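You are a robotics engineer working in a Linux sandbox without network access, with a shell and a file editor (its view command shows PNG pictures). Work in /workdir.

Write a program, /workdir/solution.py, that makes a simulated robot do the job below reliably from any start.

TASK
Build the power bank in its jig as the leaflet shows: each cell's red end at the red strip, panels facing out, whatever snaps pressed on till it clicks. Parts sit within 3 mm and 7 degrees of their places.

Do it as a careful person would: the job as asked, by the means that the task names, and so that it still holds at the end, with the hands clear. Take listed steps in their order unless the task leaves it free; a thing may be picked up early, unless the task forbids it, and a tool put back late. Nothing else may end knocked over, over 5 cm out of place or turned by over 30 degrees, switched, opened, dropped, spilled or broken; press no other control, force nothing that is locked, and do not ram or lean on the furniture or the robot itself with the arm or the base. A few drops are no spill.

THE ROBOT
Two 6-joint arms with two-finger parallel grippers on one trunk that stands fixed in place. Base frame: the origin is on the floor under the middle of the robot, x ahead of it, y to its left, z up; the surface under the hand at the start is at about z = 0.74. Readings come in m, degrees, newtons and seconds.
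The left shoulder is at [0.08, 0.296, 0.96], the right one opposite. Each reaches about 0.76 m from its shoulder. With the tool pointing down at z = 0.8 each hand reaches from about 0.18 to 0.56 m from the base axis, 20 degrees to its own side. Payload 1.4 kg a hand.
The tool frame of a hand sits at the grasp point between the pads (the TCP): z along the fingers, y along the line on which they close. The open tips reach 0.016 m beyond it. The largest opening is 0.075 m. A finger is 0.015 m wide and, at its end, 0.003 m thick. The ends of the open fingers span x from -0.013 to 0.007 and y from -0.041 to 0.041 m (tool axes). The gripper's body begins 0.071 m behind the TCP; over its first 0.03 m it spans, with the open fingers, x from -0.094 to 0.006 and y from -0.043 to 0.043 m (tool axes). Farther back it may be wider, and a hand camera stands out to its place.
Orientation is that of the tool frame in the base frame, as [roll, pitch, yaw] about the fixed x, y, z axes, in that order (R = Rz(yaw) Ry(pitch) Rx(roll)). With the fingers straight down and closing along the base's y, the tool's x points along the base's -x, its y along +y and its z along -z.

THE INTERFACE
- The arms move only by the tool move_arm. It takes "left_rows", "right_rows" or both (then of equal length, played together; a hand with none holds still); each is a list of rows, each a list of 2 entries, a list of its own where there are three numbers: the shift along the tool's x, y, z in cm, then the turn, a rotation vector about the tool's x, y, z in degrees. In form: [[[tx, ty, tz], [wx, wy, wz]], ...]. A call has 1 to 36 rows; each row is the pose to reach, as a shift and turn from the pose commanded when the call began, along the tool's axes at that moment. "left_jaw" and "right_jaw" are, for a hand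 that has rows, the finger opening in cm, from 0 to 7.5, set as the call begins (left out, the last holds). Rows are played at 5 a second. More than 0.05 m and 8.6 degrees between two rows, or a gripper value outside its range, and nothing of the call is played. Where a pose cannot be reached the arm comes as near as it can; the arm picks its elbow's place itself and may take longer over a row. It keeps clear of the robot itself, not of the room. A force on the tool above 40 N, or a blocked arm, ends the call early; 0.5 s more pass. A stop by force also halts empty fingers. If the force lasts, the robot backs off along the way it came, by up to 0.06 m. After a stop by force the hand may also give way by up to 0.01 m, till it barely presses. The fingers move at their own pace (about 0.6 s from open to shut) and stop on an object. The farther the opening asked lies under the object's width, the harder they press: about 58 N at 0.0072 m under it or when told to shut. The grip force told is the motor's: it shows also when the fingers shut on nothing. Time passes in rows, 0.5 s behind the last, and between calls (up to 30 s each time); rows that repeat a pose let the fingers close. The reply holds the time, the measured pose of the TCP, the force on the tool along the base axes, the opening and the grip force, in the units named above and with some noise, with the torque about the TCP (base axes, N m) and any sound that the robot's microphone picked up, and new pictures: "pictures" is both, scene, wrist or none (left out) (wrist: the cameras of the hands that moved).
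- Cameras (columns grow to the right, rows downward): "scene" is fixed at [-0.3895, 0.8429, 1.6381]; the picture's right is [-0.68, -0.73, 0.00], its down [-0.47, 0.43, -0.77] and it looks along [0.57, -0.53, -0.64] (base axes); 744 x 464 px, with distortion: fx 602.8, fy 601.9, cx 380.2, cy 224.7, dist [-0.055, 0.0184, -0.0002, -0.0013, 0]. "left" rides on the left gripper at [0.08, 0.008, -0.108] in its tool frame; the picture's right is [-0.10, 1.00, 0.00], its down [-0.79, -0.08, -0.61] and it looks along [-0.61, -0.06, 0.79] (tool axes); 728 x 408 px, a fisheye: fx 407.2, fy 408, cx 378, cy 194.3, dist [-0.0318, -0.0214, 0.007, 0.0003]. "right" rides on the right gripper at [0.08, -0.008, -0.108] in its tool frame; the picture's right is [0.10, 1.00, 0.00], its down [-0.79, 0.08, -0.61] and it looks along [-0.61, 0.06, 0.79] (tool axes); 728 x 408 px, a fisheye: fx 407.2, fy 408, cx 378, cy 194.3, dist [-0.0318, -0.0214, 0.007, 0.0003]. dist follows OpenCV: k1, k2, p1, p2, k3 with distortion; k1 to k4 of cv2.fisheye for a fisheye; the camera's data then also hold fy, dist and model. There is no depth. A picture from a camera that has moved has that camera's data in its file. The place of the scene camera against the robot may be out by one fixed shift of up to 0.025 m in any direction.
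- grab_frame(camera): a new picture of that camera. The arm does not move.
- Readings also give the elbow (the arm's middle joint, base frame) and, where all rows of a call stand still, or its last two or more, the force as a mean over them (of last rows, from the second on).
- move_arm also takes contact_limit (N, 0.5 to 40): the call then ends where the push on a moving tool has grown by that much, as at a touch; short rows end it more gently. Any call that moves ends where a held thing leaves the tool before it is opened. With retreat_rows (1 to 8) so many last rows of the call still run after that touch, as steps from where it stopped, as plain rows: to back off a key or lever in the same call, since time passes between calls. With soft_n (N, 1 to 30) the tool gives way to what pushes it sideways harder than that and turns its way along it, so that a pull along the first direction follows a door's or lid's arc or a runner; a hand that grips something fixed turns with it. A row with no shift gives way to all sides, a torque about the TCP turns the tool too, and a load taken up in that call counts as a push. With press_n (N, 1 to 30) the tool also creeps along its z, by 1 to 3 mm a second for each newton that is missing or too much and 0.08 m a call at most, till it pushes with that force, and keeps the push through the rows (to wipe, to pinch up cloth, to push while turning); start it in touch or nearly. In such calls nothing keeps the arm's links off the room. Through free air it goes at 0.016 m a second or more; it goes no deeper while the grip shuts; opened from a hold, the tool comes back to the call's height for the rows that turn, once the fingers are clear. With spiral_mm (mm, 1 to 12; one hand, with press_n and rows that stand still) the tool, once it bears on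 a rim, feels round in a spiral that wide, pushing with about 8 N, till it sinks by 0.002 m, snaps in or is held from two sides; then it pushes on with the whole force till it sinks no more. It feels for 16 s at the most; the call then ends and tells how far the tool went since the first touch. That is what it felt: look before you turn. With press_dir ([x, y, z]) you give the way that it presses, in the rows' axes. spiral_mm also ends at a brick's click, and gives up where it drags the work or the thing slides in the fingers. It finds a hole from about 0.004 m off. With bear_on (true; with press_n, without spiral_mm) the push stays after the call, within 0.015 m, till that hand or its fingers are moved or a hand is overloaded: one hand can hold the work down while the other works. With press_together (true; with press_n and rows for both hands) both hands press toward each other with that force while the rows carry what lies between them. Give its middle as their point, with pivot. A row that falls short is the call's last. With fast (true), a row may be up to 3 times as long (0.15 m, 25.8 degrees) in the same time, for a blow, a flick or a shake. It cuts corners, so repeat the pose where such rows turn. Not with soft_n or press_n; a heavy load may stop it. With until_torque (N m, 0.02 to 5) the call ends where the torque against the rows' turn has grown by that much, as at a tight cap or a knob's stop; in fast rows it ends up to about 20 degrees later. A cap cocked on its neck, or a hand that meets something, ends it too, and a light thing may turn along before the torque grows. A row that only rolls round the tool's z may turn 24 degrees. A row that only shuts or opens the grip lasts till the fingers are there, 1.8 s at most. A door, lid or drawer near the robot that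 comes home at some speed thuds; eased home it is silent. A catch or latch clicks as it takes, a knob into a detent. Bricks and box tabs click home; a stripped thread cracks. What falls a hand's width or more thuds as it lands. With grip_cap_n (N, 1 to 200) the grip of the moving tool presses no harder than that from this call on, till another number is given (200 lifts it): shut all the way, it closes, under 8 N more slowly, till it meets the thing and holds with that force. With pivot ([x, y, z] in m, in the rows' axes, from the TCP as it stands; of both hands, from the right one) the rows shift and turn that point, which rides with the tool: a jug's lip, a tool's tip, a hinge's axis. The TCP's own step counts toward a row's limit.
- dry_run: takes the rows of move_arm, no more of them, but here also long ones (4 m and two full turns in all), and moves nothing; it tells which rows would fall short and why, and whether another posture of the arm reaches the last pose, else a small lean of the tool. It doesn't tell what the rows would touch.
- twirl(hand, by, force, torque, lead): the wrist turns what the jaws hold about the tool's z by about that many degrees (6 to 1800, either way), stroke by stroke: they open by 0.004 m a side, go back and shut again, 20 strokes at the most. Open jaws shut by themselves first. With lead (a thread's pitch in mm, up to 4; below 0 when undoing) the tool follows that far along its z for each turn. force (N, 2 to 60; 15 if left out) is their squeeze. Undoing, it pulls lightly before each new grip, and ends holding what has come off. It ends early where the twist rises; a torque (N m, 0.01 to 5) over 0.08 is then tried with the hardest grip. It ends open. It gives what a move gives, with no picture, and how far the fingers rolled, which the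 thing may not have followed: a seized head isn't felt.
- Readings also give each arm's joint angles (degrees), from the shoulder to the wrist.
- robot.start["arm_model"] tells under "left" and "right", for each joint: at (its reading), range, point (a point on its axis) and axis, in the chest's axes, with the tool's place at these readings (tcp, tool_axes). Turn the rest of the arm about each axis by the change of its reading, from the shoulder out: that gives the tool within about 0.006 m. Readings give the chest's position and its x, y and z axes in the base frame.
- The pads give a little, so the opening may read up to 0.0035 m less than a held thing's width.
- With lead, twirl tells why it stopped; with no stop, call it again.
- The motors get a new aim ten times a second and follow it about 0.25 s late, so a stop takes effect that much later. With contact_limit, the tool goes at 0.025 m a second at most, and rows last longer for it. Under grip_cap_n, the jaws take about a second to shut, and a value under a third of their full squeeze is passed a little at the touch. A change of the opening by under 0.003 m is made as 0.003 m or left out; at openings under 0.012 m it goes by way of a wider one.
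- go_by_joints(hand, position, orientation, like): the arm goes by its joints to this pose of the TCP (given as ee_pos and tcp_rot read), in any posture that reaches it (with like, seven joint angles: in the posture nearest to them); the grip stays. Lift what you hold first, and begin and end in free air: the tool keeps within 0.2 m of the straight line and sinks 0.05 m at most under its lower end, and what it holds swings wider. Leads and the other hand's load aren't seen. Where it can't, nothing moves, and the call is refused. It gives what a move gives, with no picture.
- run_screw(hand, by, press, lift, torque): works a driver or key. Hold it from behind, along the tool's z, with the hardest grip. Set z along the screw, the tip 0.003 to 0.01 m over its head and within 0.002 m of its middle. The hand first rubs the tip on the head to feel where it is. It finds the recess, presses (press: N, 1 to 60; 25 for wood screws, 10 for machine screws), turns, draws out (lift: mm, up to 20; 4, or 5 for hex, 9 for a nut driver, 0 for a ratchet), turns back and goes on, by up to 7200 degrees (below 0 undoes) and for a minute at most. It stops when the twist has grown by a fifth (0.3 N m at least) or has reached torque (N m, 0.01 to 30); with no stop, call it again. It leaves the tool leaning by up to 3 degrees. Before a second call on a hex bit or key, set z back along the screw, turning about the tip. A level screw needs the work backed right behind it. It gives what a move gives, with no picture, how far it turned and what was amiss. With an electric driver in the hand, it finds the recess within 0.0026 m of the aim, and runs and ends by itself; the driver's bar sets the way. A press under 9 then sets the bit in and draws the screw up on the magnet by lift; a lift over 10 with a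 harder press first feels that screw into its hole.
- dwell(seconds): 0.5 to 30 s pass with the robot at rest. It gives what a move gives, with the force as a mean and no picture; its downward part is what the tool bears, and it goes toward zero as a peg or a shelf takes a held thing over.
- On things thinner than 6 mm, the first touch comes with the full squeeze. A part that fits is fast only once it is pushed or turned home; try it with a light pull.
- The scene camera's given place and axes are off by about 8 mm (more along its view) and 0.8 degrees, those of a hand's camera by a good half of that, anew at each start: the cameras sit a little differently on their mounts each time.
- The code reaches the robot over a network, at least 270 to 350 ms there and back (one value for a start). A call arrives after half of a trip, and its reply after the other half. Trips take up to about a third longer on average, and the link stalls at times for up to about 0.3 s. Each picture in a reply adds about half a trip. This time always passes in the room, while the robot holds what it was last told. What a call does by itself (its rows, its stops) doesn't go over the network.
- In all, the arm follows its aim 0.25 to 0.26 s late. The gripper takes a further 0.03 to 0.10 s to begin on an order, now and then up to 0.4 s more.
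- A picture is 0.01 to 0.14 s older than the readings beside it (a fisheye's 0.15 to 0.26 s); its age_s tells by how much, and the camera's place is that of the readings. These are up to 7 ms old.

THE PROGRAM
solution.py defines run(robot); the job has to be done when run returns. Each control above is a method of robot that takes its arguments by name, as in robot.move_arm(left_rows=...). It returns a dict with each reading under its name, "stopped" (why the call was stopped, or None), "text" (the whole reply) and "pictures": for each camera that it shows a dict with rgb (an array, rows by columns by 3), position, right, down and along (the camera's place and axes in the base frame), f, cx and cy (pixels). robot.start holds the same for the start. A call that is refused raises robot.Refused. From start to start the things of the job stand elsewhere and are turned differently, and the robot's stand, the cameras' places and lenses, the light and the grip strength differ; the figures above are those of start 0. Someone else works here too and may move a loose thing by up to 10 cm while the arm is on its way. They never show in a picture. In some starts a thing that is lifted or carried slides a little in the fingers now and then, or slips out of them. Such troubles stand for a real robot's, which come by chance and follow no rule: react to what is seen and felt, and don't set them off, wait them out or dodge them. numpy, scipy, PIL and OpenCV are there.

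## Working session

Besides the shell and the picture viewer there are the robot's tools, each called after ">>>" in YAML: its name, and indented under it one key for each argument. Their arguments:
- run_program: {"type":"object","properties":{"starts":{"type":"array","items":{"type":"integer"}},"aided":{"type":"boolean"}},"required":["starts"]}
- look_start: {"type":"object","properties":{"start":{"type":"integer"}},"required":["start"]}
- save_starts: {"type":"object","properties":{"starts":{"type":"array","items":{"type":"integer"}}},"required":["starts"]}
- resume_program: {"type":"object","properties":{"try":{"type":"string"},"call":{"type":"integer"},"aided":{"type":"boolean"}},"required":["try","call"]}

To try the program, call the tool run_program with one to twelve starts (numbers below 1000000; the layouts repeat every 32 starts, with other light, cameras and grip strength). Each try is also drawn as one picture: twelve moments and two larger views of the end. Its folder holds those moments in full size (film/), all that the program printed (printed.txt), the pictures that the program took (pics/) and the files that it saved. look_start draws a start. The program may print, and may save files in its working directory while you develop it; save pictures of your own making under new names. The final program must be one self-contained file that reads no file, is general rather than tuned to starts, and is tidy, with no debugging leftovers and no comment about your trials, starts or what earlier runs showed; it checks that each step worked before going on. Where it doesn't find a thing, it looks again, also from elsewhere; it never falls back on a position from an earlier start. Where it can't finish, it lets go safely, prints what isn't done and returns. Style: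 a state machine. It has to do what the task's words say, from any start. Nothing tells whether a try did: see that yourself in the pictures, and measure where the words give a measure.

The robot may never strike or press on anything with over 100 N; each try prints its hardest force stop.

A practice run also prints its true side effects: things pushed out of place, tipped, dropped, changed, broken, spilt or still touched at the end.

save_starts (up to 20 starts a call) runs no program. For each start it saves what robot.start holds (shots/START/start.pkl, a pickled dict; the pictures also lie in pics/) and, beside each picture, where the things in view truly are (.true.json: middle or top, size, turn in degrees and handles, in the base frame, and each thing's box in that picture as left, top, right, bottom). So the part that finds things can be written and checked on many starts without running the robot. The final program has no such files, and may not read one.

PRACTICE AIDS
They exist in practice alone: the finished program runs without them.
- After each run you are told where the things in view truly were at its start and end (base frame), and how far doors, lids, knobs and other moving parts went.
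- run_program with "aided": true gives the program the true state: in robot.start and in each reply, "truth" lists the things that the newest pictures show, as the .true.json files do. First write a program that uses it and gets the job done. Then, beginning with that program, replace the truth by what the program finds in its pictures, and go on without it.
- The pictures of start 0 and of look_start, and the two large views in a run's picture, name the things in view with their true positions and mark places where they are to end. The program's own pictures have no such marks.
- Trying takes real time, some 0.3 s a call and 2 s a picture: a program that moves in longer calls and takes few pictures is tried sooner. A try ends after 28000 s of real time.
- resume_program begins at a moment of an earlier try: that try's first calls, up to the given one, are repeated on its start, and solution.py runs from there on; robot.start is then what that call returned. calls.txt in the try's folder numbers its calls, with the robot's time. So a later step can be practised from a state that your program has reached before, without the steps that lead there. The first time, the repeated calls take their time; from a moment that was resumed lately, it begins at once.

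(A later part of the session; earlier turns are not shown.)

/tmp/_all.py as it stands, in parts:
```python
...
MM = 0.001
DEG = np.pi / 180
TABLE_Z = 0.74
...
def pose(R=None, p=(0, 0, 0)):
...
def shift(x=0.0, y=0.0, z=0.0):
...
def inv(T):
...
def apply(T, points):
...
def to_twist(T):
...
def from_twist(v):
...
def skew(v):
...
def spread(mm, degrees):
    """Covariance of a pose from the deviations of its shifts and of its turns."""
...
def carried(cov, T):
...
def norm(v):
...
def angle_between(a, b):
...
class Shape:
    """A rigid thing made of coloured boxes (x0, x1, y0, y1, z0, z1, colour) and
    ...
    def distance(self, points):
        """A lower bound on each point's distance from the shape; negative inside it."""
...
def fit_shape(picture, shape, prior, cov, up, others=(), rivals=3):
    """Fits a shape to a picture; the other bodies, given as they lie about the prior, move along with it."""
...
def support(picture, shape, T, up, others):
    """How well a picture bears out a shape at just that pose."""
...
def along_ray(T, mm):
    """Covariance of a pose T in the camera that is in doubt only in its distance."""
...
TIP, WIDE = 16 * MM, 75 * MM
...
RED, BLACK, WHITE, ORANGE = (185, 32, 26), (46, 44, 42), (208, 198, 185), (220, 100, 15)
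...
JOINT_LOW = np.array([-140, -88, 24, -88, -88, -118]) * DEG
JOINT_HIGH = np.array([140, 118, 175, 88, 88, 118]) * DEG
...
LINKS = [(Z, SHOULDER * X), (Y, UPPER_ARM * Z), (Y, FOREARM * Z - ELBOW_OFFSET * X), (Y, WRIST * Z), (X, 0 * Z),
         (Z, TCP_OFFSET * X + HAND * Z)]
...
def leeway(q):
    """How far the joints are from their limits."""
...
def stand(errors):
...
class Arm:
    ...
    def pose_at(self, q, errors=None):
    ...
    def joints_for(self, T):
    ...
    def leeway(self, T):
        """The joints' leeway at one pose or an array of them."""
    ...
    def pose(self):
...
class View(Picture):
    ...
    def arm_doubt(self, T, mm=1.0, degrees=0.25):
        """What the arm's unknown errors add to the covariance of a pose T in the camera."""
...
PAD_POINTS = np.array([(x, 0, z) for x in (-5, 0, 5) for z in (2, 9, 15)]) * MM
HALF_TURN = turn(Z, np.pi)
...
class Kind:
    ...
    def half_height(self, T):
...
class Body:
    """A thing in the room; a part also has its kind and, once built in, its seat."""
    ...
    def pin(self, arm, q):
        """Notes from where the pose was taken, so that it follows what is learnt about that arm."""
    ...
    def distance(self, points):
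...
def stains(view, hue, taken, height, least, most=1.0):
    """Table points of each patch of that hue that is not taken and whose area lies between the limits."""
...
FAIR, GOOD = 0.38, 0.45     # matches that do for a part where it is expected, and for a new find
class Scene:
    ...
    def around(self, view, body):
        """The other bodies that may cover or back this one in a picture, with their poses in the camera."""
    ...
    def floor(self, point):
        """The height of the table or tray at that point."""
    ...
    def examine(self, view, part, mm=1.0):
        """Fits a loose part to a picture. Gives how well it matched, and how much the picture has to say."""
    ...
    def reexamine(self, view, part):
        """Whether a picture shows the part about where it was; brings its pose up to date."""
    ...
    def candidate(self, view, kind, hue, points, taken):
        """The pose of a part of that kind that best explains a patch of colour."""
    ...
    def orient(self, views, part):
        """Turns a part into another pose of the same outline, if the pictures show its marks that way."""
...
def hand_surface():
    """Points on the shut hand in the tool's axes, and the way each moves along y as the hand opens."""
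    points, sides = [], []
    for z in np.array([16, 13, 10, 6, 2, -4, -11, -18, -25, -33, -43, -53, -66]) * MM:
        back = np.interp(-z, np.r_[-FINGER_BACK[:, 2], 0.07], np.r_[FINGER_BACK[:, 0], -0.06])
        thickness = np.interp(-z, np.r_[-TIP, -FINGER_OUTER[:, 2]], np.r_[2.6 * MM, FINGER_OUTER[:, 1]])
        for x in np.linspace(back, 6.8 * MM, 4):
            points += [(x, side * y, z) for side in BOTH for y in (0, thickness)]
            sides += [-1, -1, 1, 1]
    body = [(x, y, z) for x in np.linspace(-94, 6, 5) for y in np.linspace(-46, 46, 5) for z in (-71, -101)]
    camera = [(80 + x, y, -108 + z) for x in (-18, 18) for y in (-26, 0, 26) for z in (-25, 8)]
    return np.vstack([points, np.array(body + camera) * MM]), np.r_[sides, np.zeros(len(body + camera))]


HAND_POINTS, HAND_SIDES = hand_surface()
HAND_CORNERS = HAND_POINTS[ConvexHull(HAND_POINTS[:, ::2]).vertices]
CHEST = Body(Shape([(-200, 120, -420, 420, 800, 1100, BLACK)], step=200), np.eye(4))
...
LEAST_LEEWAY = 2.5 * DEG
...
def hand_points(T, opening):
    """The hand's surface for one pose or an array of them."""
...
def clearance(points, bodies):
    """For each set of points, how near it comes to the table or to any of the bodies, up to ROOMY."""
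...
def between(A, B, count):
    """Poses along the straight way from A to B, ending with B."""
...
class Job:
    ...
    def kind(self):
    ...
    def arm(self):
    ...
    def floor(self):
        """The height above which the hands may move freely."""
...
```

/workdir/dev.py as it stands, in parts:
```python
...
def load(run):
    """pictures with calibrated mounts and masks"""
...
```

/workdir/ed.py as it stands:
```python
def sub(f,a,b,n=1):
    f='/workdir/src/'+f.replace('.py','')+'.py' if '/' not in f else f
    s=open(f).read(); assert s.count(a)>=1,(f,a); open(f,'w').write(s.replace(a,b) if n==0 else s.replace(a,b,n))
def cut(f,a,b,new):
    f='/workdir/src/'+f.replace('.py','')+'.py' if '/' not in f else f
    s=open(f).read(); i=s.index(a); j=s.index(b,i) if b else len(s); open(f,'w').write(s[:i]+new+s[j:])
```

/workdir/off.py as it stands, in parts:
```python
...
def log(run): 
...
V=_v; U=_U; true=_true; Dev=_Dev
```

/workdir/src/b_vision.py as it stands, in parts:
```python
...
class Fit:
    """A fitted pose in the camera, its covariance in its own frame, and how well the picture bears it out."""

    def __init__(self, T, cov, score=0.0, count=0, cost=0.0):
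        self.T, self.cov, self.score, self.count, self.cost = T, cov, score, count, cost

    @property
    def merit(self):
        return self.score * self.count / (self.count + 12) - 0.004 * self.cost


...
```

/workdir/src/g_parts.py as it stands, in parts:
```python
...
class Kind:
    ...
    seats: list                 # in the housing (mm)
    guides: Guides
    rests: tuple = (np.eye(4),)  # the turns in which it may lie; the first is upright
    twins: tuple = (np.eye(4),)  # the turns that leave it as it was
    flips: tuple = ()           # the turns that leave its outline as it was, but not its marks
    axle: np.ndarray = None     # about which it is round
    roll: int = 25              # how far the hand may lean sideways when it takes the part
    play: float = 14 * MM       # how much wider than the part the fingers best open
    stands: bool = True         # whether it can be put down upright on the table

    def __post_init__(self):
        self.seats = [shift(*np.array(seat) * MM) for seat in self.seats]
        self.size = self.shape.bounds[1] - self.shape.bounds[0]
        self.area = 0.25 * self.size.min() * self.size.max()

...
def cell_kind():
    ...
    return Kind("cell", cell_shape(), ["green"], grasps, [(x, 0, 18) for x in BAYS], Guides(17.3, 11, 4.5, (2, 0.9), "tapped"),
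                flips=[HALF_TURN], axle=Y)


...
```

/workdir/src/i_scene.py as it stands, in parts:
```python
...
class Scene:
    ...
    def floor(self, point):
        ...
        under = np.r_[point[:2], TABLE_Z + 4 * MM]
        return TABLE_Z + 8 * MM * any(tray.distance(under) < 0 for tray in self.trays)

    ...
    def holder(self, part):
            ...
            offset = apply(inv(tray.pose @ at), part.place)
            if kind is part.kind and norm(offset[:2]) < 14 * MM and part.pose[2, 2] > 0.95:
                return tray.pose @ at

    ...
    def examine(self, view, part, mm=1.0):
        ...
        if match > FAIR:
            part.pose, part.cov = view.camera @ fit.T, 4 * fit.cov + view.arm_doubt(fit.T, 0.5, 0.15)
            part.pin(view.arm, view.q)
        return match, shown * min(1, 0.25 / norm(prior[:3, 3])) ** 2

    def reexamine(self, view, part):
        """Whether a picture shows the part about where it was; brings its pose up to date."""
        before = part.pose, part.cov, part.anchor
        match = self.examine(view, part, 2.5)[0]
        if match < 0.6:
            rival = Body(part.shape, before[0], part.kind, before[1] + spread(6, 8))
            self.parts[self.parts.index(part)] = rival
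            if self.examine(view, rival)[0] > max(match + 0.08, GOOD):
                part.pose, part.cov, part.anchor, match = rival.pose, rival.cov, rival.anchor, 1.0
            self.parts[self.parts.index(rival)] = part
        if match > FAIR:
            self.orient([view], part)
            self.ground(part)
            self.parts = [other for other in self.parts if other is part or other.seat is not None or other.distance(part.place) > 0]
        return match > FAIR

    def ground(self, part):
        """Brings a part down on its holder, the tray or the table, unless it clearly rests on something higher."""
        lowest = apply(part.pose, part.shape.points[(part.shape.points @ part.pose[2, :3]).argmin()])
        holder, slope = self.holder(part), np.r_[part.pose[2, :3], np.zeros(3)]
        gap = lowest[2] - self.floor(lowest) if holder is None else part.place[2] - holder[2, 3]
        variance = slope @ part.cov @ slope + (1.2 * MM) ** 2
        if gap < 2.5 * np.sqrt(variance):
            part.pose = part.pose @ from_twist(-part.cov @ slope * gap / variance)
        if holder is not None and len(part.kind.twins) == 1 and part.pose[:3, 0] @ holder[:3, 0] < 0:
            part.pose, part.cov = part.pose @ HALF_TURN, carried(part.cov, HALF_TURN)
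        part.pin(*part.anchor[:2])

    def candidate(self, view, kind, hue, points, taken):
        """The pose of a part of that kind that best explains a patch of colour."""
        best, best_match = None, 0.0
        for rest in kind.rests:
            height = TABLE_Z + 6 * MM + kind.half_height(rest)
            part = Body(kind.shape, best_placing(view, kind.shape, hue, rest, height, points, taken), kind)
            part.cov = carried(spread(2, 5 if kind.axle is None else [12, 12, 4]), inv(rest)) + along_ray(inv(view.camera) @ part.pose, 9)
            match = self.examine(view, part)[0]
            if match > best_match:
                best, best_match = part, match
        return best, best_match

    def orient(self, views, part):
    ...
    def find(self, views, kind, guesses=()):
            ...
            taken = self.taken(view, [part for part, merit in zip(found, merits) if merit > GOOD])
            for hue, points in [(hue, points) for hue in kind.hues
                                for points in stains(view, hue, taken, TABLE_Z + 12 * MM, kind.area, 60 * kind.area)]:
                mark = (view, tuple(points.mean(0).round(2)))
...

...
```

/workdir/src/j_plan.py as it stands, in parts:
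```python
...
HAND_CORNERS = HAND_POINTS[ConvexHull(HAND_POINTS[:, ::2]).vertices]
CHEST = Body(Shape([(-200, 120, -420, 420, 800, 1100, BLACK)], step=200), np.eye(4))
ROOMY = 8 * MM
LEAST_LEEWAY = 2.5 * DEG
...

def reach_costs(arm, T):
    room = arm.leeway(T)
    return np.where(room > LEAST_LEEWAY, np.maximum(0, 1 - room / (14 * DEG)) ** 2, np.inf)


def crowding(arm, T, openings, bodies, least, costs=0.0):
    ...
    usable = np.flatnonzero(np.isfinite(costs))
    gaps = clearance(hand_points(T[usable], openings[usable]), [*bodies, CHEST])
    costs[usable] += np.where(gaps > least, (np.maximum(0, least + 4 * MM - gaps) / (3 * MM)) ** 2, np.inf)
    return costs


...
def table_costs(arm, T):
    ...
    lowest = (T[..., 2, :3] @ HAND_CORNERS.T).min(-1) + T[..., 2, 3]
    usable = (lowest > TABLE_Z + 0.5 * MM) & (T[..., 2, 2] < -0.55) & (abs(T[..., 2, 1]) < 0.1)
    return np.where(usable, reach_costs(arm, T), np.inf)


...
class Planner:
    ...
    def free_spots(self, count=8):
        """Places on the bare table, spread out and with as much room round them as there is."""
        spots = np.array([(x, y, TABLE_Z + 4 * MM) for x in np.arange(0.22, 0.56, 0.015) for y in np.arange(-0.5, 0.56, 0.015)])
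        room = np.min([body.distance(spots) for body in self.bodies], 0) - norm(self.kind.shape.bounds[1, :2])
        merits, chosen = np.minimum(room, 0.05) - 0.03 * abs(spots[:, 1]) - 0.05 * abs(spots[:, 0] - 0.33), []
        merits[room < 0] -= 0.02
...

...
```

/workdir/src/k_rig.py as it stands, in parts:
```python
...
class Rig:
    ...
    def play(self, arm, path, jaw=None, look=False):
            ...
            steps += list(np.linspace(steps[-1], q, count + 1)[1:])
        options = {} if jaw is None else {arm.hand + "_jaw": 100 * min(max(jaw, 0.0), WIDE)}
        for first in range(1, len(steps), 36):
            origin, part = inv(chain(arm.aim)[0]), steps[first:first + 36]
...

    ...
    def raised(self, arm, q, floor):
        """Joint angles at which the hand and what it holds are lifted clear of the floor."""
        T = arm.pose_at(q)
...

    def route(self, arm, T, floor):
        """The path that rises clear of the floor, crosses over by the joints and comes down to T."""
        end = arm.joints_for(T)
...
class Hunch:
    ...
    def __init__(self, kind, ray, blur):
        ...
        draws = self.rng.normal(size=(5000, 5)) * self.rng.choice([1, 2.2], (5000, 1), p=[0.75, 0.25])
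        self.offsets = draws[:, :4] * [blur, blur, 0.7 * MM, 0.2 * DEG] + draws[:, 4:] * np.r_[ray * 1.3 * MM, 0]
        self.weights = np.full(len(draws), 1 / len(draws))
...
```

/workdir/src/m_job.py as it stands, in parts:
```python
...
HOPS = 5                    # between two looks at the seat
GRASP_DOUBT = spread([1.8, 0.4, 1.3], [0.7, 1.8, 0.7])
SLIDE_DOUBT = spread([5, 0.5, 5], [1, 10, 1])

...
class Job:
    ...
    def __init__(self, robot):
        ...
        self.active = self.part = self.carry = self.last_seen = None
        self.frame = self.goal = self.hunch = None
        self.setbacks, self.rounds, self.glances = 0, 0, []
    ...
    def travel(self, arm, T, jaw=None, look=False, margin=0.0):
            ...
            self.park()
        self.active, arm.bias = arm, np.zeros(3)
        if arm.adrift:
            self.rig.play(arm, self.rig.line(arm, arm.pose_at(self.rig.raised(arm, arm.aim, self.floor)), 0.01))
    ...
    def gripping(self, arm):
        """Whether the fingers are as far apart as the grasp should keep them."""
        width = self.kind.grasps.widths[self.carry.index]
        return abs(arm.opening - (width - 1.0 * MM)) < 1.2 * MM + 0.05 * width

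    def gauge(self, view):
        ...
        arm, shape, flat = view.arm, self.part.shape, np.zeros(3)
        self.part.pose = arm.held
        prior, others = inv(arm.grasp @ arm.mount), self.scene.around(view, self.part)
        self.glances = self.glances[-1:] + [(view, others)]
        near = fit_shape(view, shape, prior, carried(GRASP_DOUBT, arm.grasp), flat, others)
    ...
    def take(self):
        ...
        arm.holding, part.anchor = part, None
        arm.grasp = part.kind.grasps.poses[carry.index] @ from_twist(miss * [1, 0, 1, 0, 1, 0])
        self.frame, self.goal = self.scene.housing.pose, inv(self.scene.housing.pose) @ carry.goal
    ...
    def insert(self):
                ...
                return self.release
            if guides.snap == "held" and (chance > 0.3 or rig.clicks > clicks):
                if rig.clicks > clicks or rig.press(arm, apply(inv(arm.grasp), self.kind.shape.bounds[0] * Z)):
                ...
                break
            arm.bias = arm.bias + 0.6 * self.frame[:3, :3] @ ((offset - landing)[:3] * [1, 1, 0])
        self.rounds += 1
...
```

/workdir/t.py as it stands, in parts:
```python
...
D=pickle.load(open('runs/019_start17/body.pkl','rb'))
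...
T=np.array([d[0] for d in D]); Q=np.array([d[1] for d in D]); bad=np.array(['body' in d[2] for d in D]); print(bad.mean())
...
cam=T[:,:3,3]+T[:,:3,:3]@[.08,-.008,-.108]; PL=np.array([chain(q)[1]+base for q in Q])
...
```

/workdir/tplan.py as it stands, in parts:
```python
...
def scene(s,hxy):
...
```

View /workdir/v/a.png

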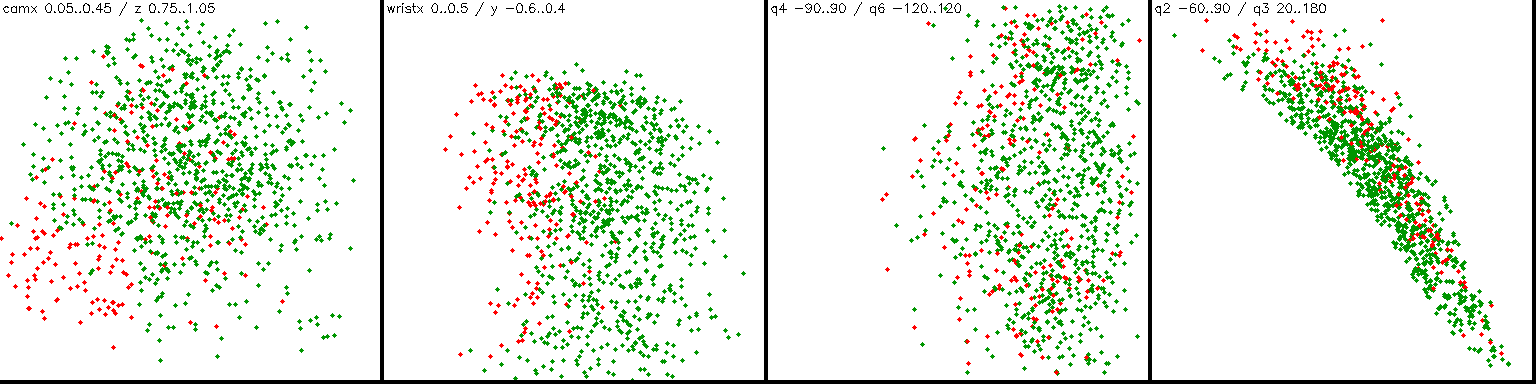

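```bash
cd /workdir; cat >> t.py <<'E'
from scipy.optimize import differential_evolution
R,P=T[:,:3,:3],T[:,:3,3]
def W(p): return P[:,None]+np.einsum('nij,kj->nki',R,np.atleast_2d(p)*MM)
def plate(p,X0,Z0): 
    dx,dz=p[...,0]-X0,p[...,2]-Z0
    return (np.hypot(dx.clip(0),dz.clip(0))+np.maximum(dx,dz).clip(None,0)).min(1)
def seg(p,a,b):
    d=(b-a)[:,None]; s=(((p-a[:,None])*d).sum(-1)/(d*d).sum(-1)).clip(0,1); return np.linalg.norm(p-a[:,None]-s[...,None]*d,axis=-1).min(1)
N=len(T); one=np.ones((N,1))
def gaps(v):
    X0,Z0,rc,gx,gy,gz,rg,rb,rf,zb=v
    G=W([(x,y,z) for x in(-44.3-gx,-44.3+gx) for y in(-gy,gy) for z in(-gz,-gz-25)])
    c=W([80,-8,-108]); f=W([(0,s*40,z) for s in(-1,1) for z in(12,-30)]); w=np.concatenate([PL[:,3:5],W([(-44.3,0,-120)])],1)
    own=lambda p:np.minimum(seg(p,one*[.06,-.3,.85],one*[.06,-.3,.96]),seg(p,PL[:,1],PL[:,2]))
    oth=lambda p:seg(p,one*[.06,.3,.85],one*[.06,.3,1.1])
    return np.array([plate(c,X0,Z0)-rc,plate(G,X0,Z0)-rg,plate(f,X0,Z0)-rf,plate(w,X0,Z0)-zb,own(c)-rb-rc,own(G)-rb-rg,own(w)-rb-zb])
def loss(v):
    g=gaps(v).min(0); return np.log1p(np.exp((np.where(bad,1,-1)*g/.003).clip(-30,3))).sum()
r=differential_evolution(loss,[(.1,.2),(.8,.9),(.01,.05),(0,60),(0,100),(60,120),(0,.05),(.02,.07),(0,.03),(.02,.07)],seed=0,maxiter=60,popsize=10,polish=False)
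print(r.x.round(3),r.fun); g=gaps(r.x); m=g.min(0); print('missed',(bad&(m>0)).sum(),'false',(~bad&(m<0)).sum(),Counter(g.argmin(0)[bad&(m<0)]))
for i in np.flatnonzero(bad&(m>0.004))[:25]: print(V(P[i]*1e3,0),'cam',V(cam[i]*1e3,0),'wr',V(PL[i,4]*1e3,0),'q',V(Q[i]/DEG,0),re.findall(r'short by[^;]*',D[i][2]),V(m[i]*1e3,0))
E
python3 t.py | tail -n +3
```

```text
[ 0.16   0.849  0.022 35.489 39.318 60.439  0.026  0.024  0.012  0.037] 115.94597754556831
missed 17 false 28 Counter({np.int64(1): 74, np.int64(0): 59, np.int64(2): 53, np.int64(4): 1})
210 -157 884 cam 88 -209 910 wr 136 -185 1037 q 57 -40 159 25 24 30 ['short by 0.068 m and 17.0 degrees'] 39
224 -180 815 cam 160 -116 914 wr 216 -222 982 q 27 -11 155 26 4 87 ['short by 0.005 m and 2.0 degrees'] 5
214 -236 831 cam 260 -341 901 wr 191 -272 998 q 12 -25 159 40 -25 -106 ['short by 0.01 m and 9.0 degrees'] 6
203 -142 861 cam 222 -174 990 wr 109 -96 997 q 77 -2 143 40 24 -63 ['short by 0.022 m and 15.0 degrees'] 6
298 -103 755 cam 186 -136 823 wr 278 -130 924 q 38 21 141 -5 4 31 ['short by 0.009 m and 2.0 degrees'] 4
188 75 879 cam 245 -36 929 wr 198 25 1043 q 67 16 112 27 -21 -45 ['short by 0.014 m and 10.0 degrees'] 5
302 192 801 cam 188 125 825 wr 230 153 953 q 69 49 83 13 27 34 ['short by 0.016 m and 6.0 degrees'] 7
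313 109 756 cam 188 136 799 wr 261 148 916 q 66 63 61 57 36 76 ['short by 0.013 m and 5.0 degrees'] 7
208 122 834 cam 88 79 878 wr 146 123 994 q 79 38 89 39 33 53 ['short by 0.006 m and 1.0 degrees'] 6
```

```bash
cd /workdir; python3 - <<'E'
from ed import *
sub('j_plan','''body = [(x, y, z) for x in np.linspace(-94, 6, 5) for y in np.linspace(-46, 46, 5) for z in (-71, -101)]''','''body = [(x, y, z) for x in np.linspace(-94, 6, 5) for y in np.linspace(-46, 46, 5) for z in (-68, -101)]''')
E
cat > t.py <<'E'
from off import *
D=pickle.load(open('runs/019_start17/body.pkl','rb'))
T=[d[0] for d in D]; bad=['body' in d[2] for d in D]
for run in ('018_start16','018_start17'):
    for c,(name,k,r) in log(run)[0].items():
        if "robot's body" in r['text']:
            h='left' if 'left_rows' in k else 'right'
            T.append(pose(Rotation.from_euler('xyz',r[h+'_tcp_rot'],degrees=True).as_matrix(),r[h+'_ee_pos'])); bad.append(True)
T=np.array(T); bad=np.array(bad); P=hand_points(T,np.full(len(T),WIDE))
for X0 in (165,175,185,195):
    print(X0,end=' ')
    for Z0 in (850,858,866,874,882):
        hit=((P[...,0]<X0*MM)&(P[...,2]<Z0*MM)).any(1); print(f'{Z0}: miss {(bad&~hit).sum()} ({(bad&~hit)[1150:].sum()}) false {(~bad&hit).sum()};',end=' ')
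    print()
i=1150; print(P[i][P[i,:,0].argmin()])
E
python3 t.py
```

```text
165 850: miss 31 (11) false 28; 858: miss 17 (6) false 42; 866: miss 12 (5) false 64; 874: miss 9 (4) false 87; 882: miss 9 (4) false 114; 
175 850: miss 22 (10) false 82; 858: miss 11 (5) false 97; 866: miss 7 (4) false 120; 874: miss 4 (2) false 149; 882: miss 4 (2) false 179; 
185 850: miss 18 (9) false 125; 858: miss 8 (4) false 141; 866: miss 1 (0) false 170; 874: miss 1 (0) false 197; 882: miss 1 (0) false 231; 
195 850: miss 17 (9) false 174; 858: miss 4 (1) false 197; 866: miss 1 (0) false 230; 874: miss 1 (0) false 263; 882: miss 0 (0) false 301; 
[ 0.1755 -0.0752  0.8914]
```

```bash
cd /workdir; python3 - <<'E'
from ed import *
# --- the robot's body
sub('j_plan','for z in (-68, -101)]','for z in (-71, -101)]')
sub('j_plan','CHEST = Body(Shape([(-200, 120, -420, 420, 800, 1100, BLACK)], step=200), np.eye(4))\n','''PLATE = np.array([0.169, 0.856]) + np.outer(HAND_SIDES == 0, [0.014, 0.011])    # how far ahead or how high each point has to be
''')
sub('j_plan','''def reach_costs(arm, T):
    room = arm.leeway(T)
    return np.where(room > LEAST_LEEWAY,''','''def off_plate(points):
    """The shift that takes the hand's points clear of the plate on which the arms stand."""
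    depth = (PLATE - points[..., ::2]).clip(0)
    ahead = depth[..., 0] < depth[..., 1]
    return (depth[..., 0] * ahead).max(-1)[..., None] * X + (depth[..., 1] * ~ahead).max(-1)[..., None] * Z


def reach_costs(arm, T):
    room, wrist = arm.leeway(T), T[..., :3, 3] - T[..., :3, :3] @ LINKS[5][1]
    free = np.hypot(wrist[..., 0] - arm.base[0, 3], abs(wrist[..., 1]) - abs(arm.base[1, 3])) > 0.155
    return np.where((room > LEAST_LEEWAY) & free,''')
sub('j_plan','''    gaps = clearance(hand_points(T[usable], openings[usable]), [*bodies, CHEST])
''','''    points = hand_points(T[usable], openings[usable])
    gaps = np.where(off_plate(points).any(1), -np.inf, clearance(points, bodies))
''')
sub('j_plan','''    usable = (lowest > TABLE_Z + 0.5 * MM) &''','''    nearest = (T[..., 0, :3] @ HAND_CORNERS.T).min(-1) + T[..., 0, 3]
    usable = (lowest > TABLE_Z + 0.5 * MM) & (nearest > 0.21) &''')
sub('j_plan','np.arange(0.22, 0.56, 0.015)','np.arange(0.25, 0.56, 0.015)')
sub('j_plan','0.05 * abs(spots[:, 0] - 0.33)','0.05 * abs(spots[:, 0] - 0.36)')
cut('k_rig','        """Joint angles at which the hand and what','\n    def route','''        """Joint angles at which the hand and what it holds are clear of the floor and of the robot."""
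        T = arm.pose_at(q)
        points = hand_points(T, max(arm.opening, arm.jaw))
        lowest = points[:, 2].min()
        if arm.holding:
            lowest = min(lowest, apply(T @ inv(arm.grasp), arm.holding.shape.corners)[:, 2].min())
        lift = max(floor - lowest, 0) * Z
        lift += off_plate(points + lift)
        return arm.joints_for(shift(*lift) @ T).clip(JOINT_LOW, JOINT_HIGH) if lift.any() else q
''')
sub('k_rig','''        options = {} if jaw is None else {arm.hand + "_jaw": 100 * min(max(jaw, 0.0), WIDE)}
''','''        options = {} if jaw is None else {arm.hand + "_jaw": 100 * min(max(jaw, 0.0), WIDE)}
''')
sub('m_job','''        self.active, arm.bias = arm, np.zeros(3)
''','''        self.active, arm.bias, arm.jaw = arm, np.zeros(3), jaw or arm.opening
        T = shift(*off_plate(hand_points(T, arm.jaw))) @ T
''')
# --- resting parts
cut('i_scene','    def reexamine(self, view, part):','    def candidate(','''    def reexamine(self, view, part):
        """Whether a picture shows the part about where it was, lying in any way; brings its pose up to date."""
        loosely = Body(part.shape, part.pose, part.kind, part.cov + spread(6, 8))
        match = self.examine(view, part, 2)[0]
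        if match < 0.75 and not (self.holder(part) is not None and match > GOOD):
            self.parts.remove(part)
            taken = self.taken(view)
            rivals = [(loosely, self.examine(view, loosely)[0])]
            rivals += [self.candidate(view, part.kind, hue, points, taken) for hue, points in self.patches(view, part.kind, taken)
                       if np.abs(points - part.place).max(1).min() < 15 * MM]
            rival, rival_match = max(rivals, key=lambda entry: entry[1])
            if rival_match > max(match + 0.06, GOOD) and rival.distance(part.place) < 25 * MM:
                part.pose, part.cov, part.anchor, match = rival.pose, rival.cov, rival.anchor, rival_match
                self.ground(part)
                self.examine(view, part)
            self.parts.append(part)
        if match > FAIR:
            self.orient([view], part)
            self.ground(part)
            self.parts = [other for other in self.parts if other is part or other.seat is not None or other.distance(part.place) > 0]
        return match > FAIR

    def ground(self, part):
        """Lays a part flat on its holder, the tray or the table, unless it clearly rests on something higher."""
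        holder, up = self.holder(part), part.pose[2, :3]
        flat = max((rest[2, :3] for rest in part.kind.rests), key=lambda axis: axis @ up)
        lowest = apply(part.pose, part.shape.points[(part.shape.points @ up).argmin()])
        gap = lowest[2] - self.floor(lowest) if holder is None else part.place[2] - holder[2, 3]
        if holder is not None or gap < 3 * np.sqrt(up @ part.cov[:3, :3] @ up + (1.2 * MM) ** 2):
            if holder is not None or angle_between(flat, up) < part.kind.levels:
                part.constrain(np.c_[np.zeros((3, 3)), skew(up)], flat - up, 0.2 * DEG)
                gap = gap if holder is not None else part.place[2] - part.kind.half_height(part.pose) - self.floor(lowest)
            part.constrain(np.r_[part.pose[2, :3], np.zeros(3)][None], [-gap], 1.0 * MM)
        if holder is not None and len(part.kind.twins) == 1 and part.pose[:3, 0] @ holder[:3, 0] < 0:
            part.pose, part.cov = part.pose @ HALF_TURN, carried(part.cov, HALF_TURN)
        part.pin(*part.anchor[:2])

    def patches(self, view, kind, taken):
        """The patches of colour that may belong to a part of that kind."""
        return [(hue, points) for hue in kind.hues
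                for points in stains(view, hue, taken, TABLE_Z + 12 * MM, kind.area, 60 * kind.area)]

''')
sub('i_scene','''[(hue, points) for hue in kind.hues
                                for points in stains(view, hue, taken, TABLE_Z + 12 * MM, kind.area, 60 * kind.area)]:''','self.patches(view, kind, taken):')
sub('i_scene','''            match = self.examine(view, part)[0]
            if match > best_match:''','''            match = self.examine(view, part)[0] * (1 if rest is kind.rests[0] else 0.9)
            if match > best_match:''')
sub('i_scene','''            part.pose, part.cov = view.camera @ fit.T, 4 * fit.cov + view.arm_doubt(fit.T, 0.5, 0.15)
''','''            part.pose = view.camera @ fit.T
            part.cov = 4 * fit.cov + spread(0.4, 0.6) + along_ray(fit.T, 15 * norm(fit.T[:3, 3]))
''')
sub('i_scene','''        return TABLE_Z + 8 * MM''','''        return TABLE_Z + 8 * MM''')
sub('i_scene','norm(offset[:2]) < 14 * MM and part.pose[2, 2] > 0.95','norm(offset[:2]) < 14 * MM and part.pose[2, 2] > 0.93')
sub('g_parts','''    @property
    def place(self):''','''    def constrain(self, rows, wanted, doubt):
        """Moves the pose in its likeliest way so that rows @ (small motion) comes to what is wanted."""
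        gain = self.cov @ rows.T @ np.linalg.inv(rows @ self.cov @ rows.T + doubt ** 2 * np.eye(len(rows)))
        self.pose, self.cov = self.pose @ from_twist(gain @ wanted), self.cov - gain @ rows @ self.cov

    @property
    def place(self):''')
sub('g_parts','''    stands: bool = True ''','''    levels: float = 10 * DEG    # up to which tilt it is taken to lie flat
    stands: bool = True ''')
sub('g_parts','flips=[HALF_TURN], axle=Y','flips=[HALF_TURN], axle=Y, levels=0')
# --- in hand
sub('m_job','''        width = self.kind.grasps.widths[self.carry.index]
        return abs(arm.opening - (width - 1.0 * MM)) < 1.2 * MM + 0.05 * width''','''        width, askew = self.kind.grasps.widths[self.carry.index], 10 * MM * abs(self.carry.pick[2, 1])
        return -2.2 * MM - 0.05 * width < arm.opening - width < 0.2 * MM + 0.05 * width + askew''')
cut('m_job','        prior, others = inv(arm.grasp @ arm.mount)','        self.part.pose = arm.held\n\n    def measure','''        present, taken = inv(arm.grasp @ arm.mount), inv(self.taken @ arm.mount)
        others = self.scene.around(view, self.part)
        self.glances = self.glances[-1:] + [(view, others)]
        near = fit_shape(view, shape, taken, carried(GRASP_DOUBT, self.taken), flat, others)
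        choices = [(present, 1.1), (between(present, near.T, 2)[0], 1.07), (near.T, 1.0)]
        if near.score < 0.5 and len(self.glances) > 1:
            slid = fit_shape(view, shape, taken, carried(SLIDE_DOUBT, self.taken), flat, others).T
            if shape.distance(apply(inv(arm.mount @ slid), PAD_POINTS)).min() < 0:
                choices.append((slid, 0.6))
        best = np.argmax([trust * sum(0.05 + support(picture, shape, T, flat, behind) for picture, behind in self.glances)
                          for T, trust in choices])
        arm.grasp = inv(arm.mount @ choices[best][0])
        if best == 3:
            self.taken = self.taken @ from_twist(to_twist(inv(self.taken) @ arm.grasp) * IN_PADS)
''')
sub('m_job','arm.grasp = part.kind.grasps.poses[carry.index] @ from_twist(miss * [1, 0, 1, 0, 1, 0])','arm.grasp = self.taken = part.kind.grasps.poses[carry.index] @ from_twist(miss * IN_PADS)')
sub('m_job','self.frame = self.goal = self.hunch = None','self.frame = self.goal = self.taken = self.hunch = None')
sub('m_job','''GRASP_DOUBT = spread([1.8, 0.4, 1.3], [0.7, 1.8, 0.7])
SLIDE_DOUBT = spread([5, 0.5, 5], [1, 10, 1])''','''IN_PADS = np.array([1, 0, 1, 0, 1, 0])      # the motions that flat pads leave to a part
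GRASP_DOUBT = spread([1.8, 0.2, 1.3], [0.3, 1.5, 0.25])
SLIDE_DOUBT = spread([5, 0.2, 5], [0.3, 10, 0.25])''')
# --- hops
sub('m_job','arm.bias + 0.6 * self.frame','arm.bias + 0.33 * self.frame')
sub('m_job','(chance > 0.3 or rig.clicks > clicks)','(chance > 0.3 / (1 + self.rounds) ** 2 or rig.clicks > clicks)')
sub('k_rig','[blur, blur, 0.7 * MM, 0.2 * DEG]','[blur, blur, 0.7 * MM, 1.2 * blur / kind.size.max()]')
E
cat tplan.py | head -40
```

```text
from tfind import *
from tr import truth
ST=pickle.load(open('shots/0/start.pkl','rb'))
def tpose(t): return pose(rot(Z*t['yaw']*DEG),t['centre'])
def scene(s,hxy):
    arms=[Arm(h,ST) for h in SIDE]; S=Scene(arms); S.housing=Body(housing_shape(),pose(rot(-Z*np.pi/2),(*hxy,.74))); S.refresh()
    for t in truth(s):
        for k in K:
            if TN[k]==t['name']: S.parts.append(Body(K[k].shape,tpose(t),K[k])); S.parts[-1].t=t
    g=lambda k:[p for p in S.parts if p.kind is K[k]]
    for k,sh,d in (('red',cell_tray_shape(),0),('board',part_tray_shape(),0)):
        if g(k): T=g(k)[0].pose.copy(); T[2,3]=.74; S.trays.append(Body(sh,T))
    return S,g
if __name__=='__main__':
    for s in range(32):
        T=truth(s); g=lambda n:[(*np.round(t['centre'][:2],2).tolist(),int(t['yaw'])) for t in T if t['name']==n]
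        print(s,'red',g('red contact strip'),'board',g('green circuit board'),'lid',g('power bank lid'),g('power bank shell'))
```

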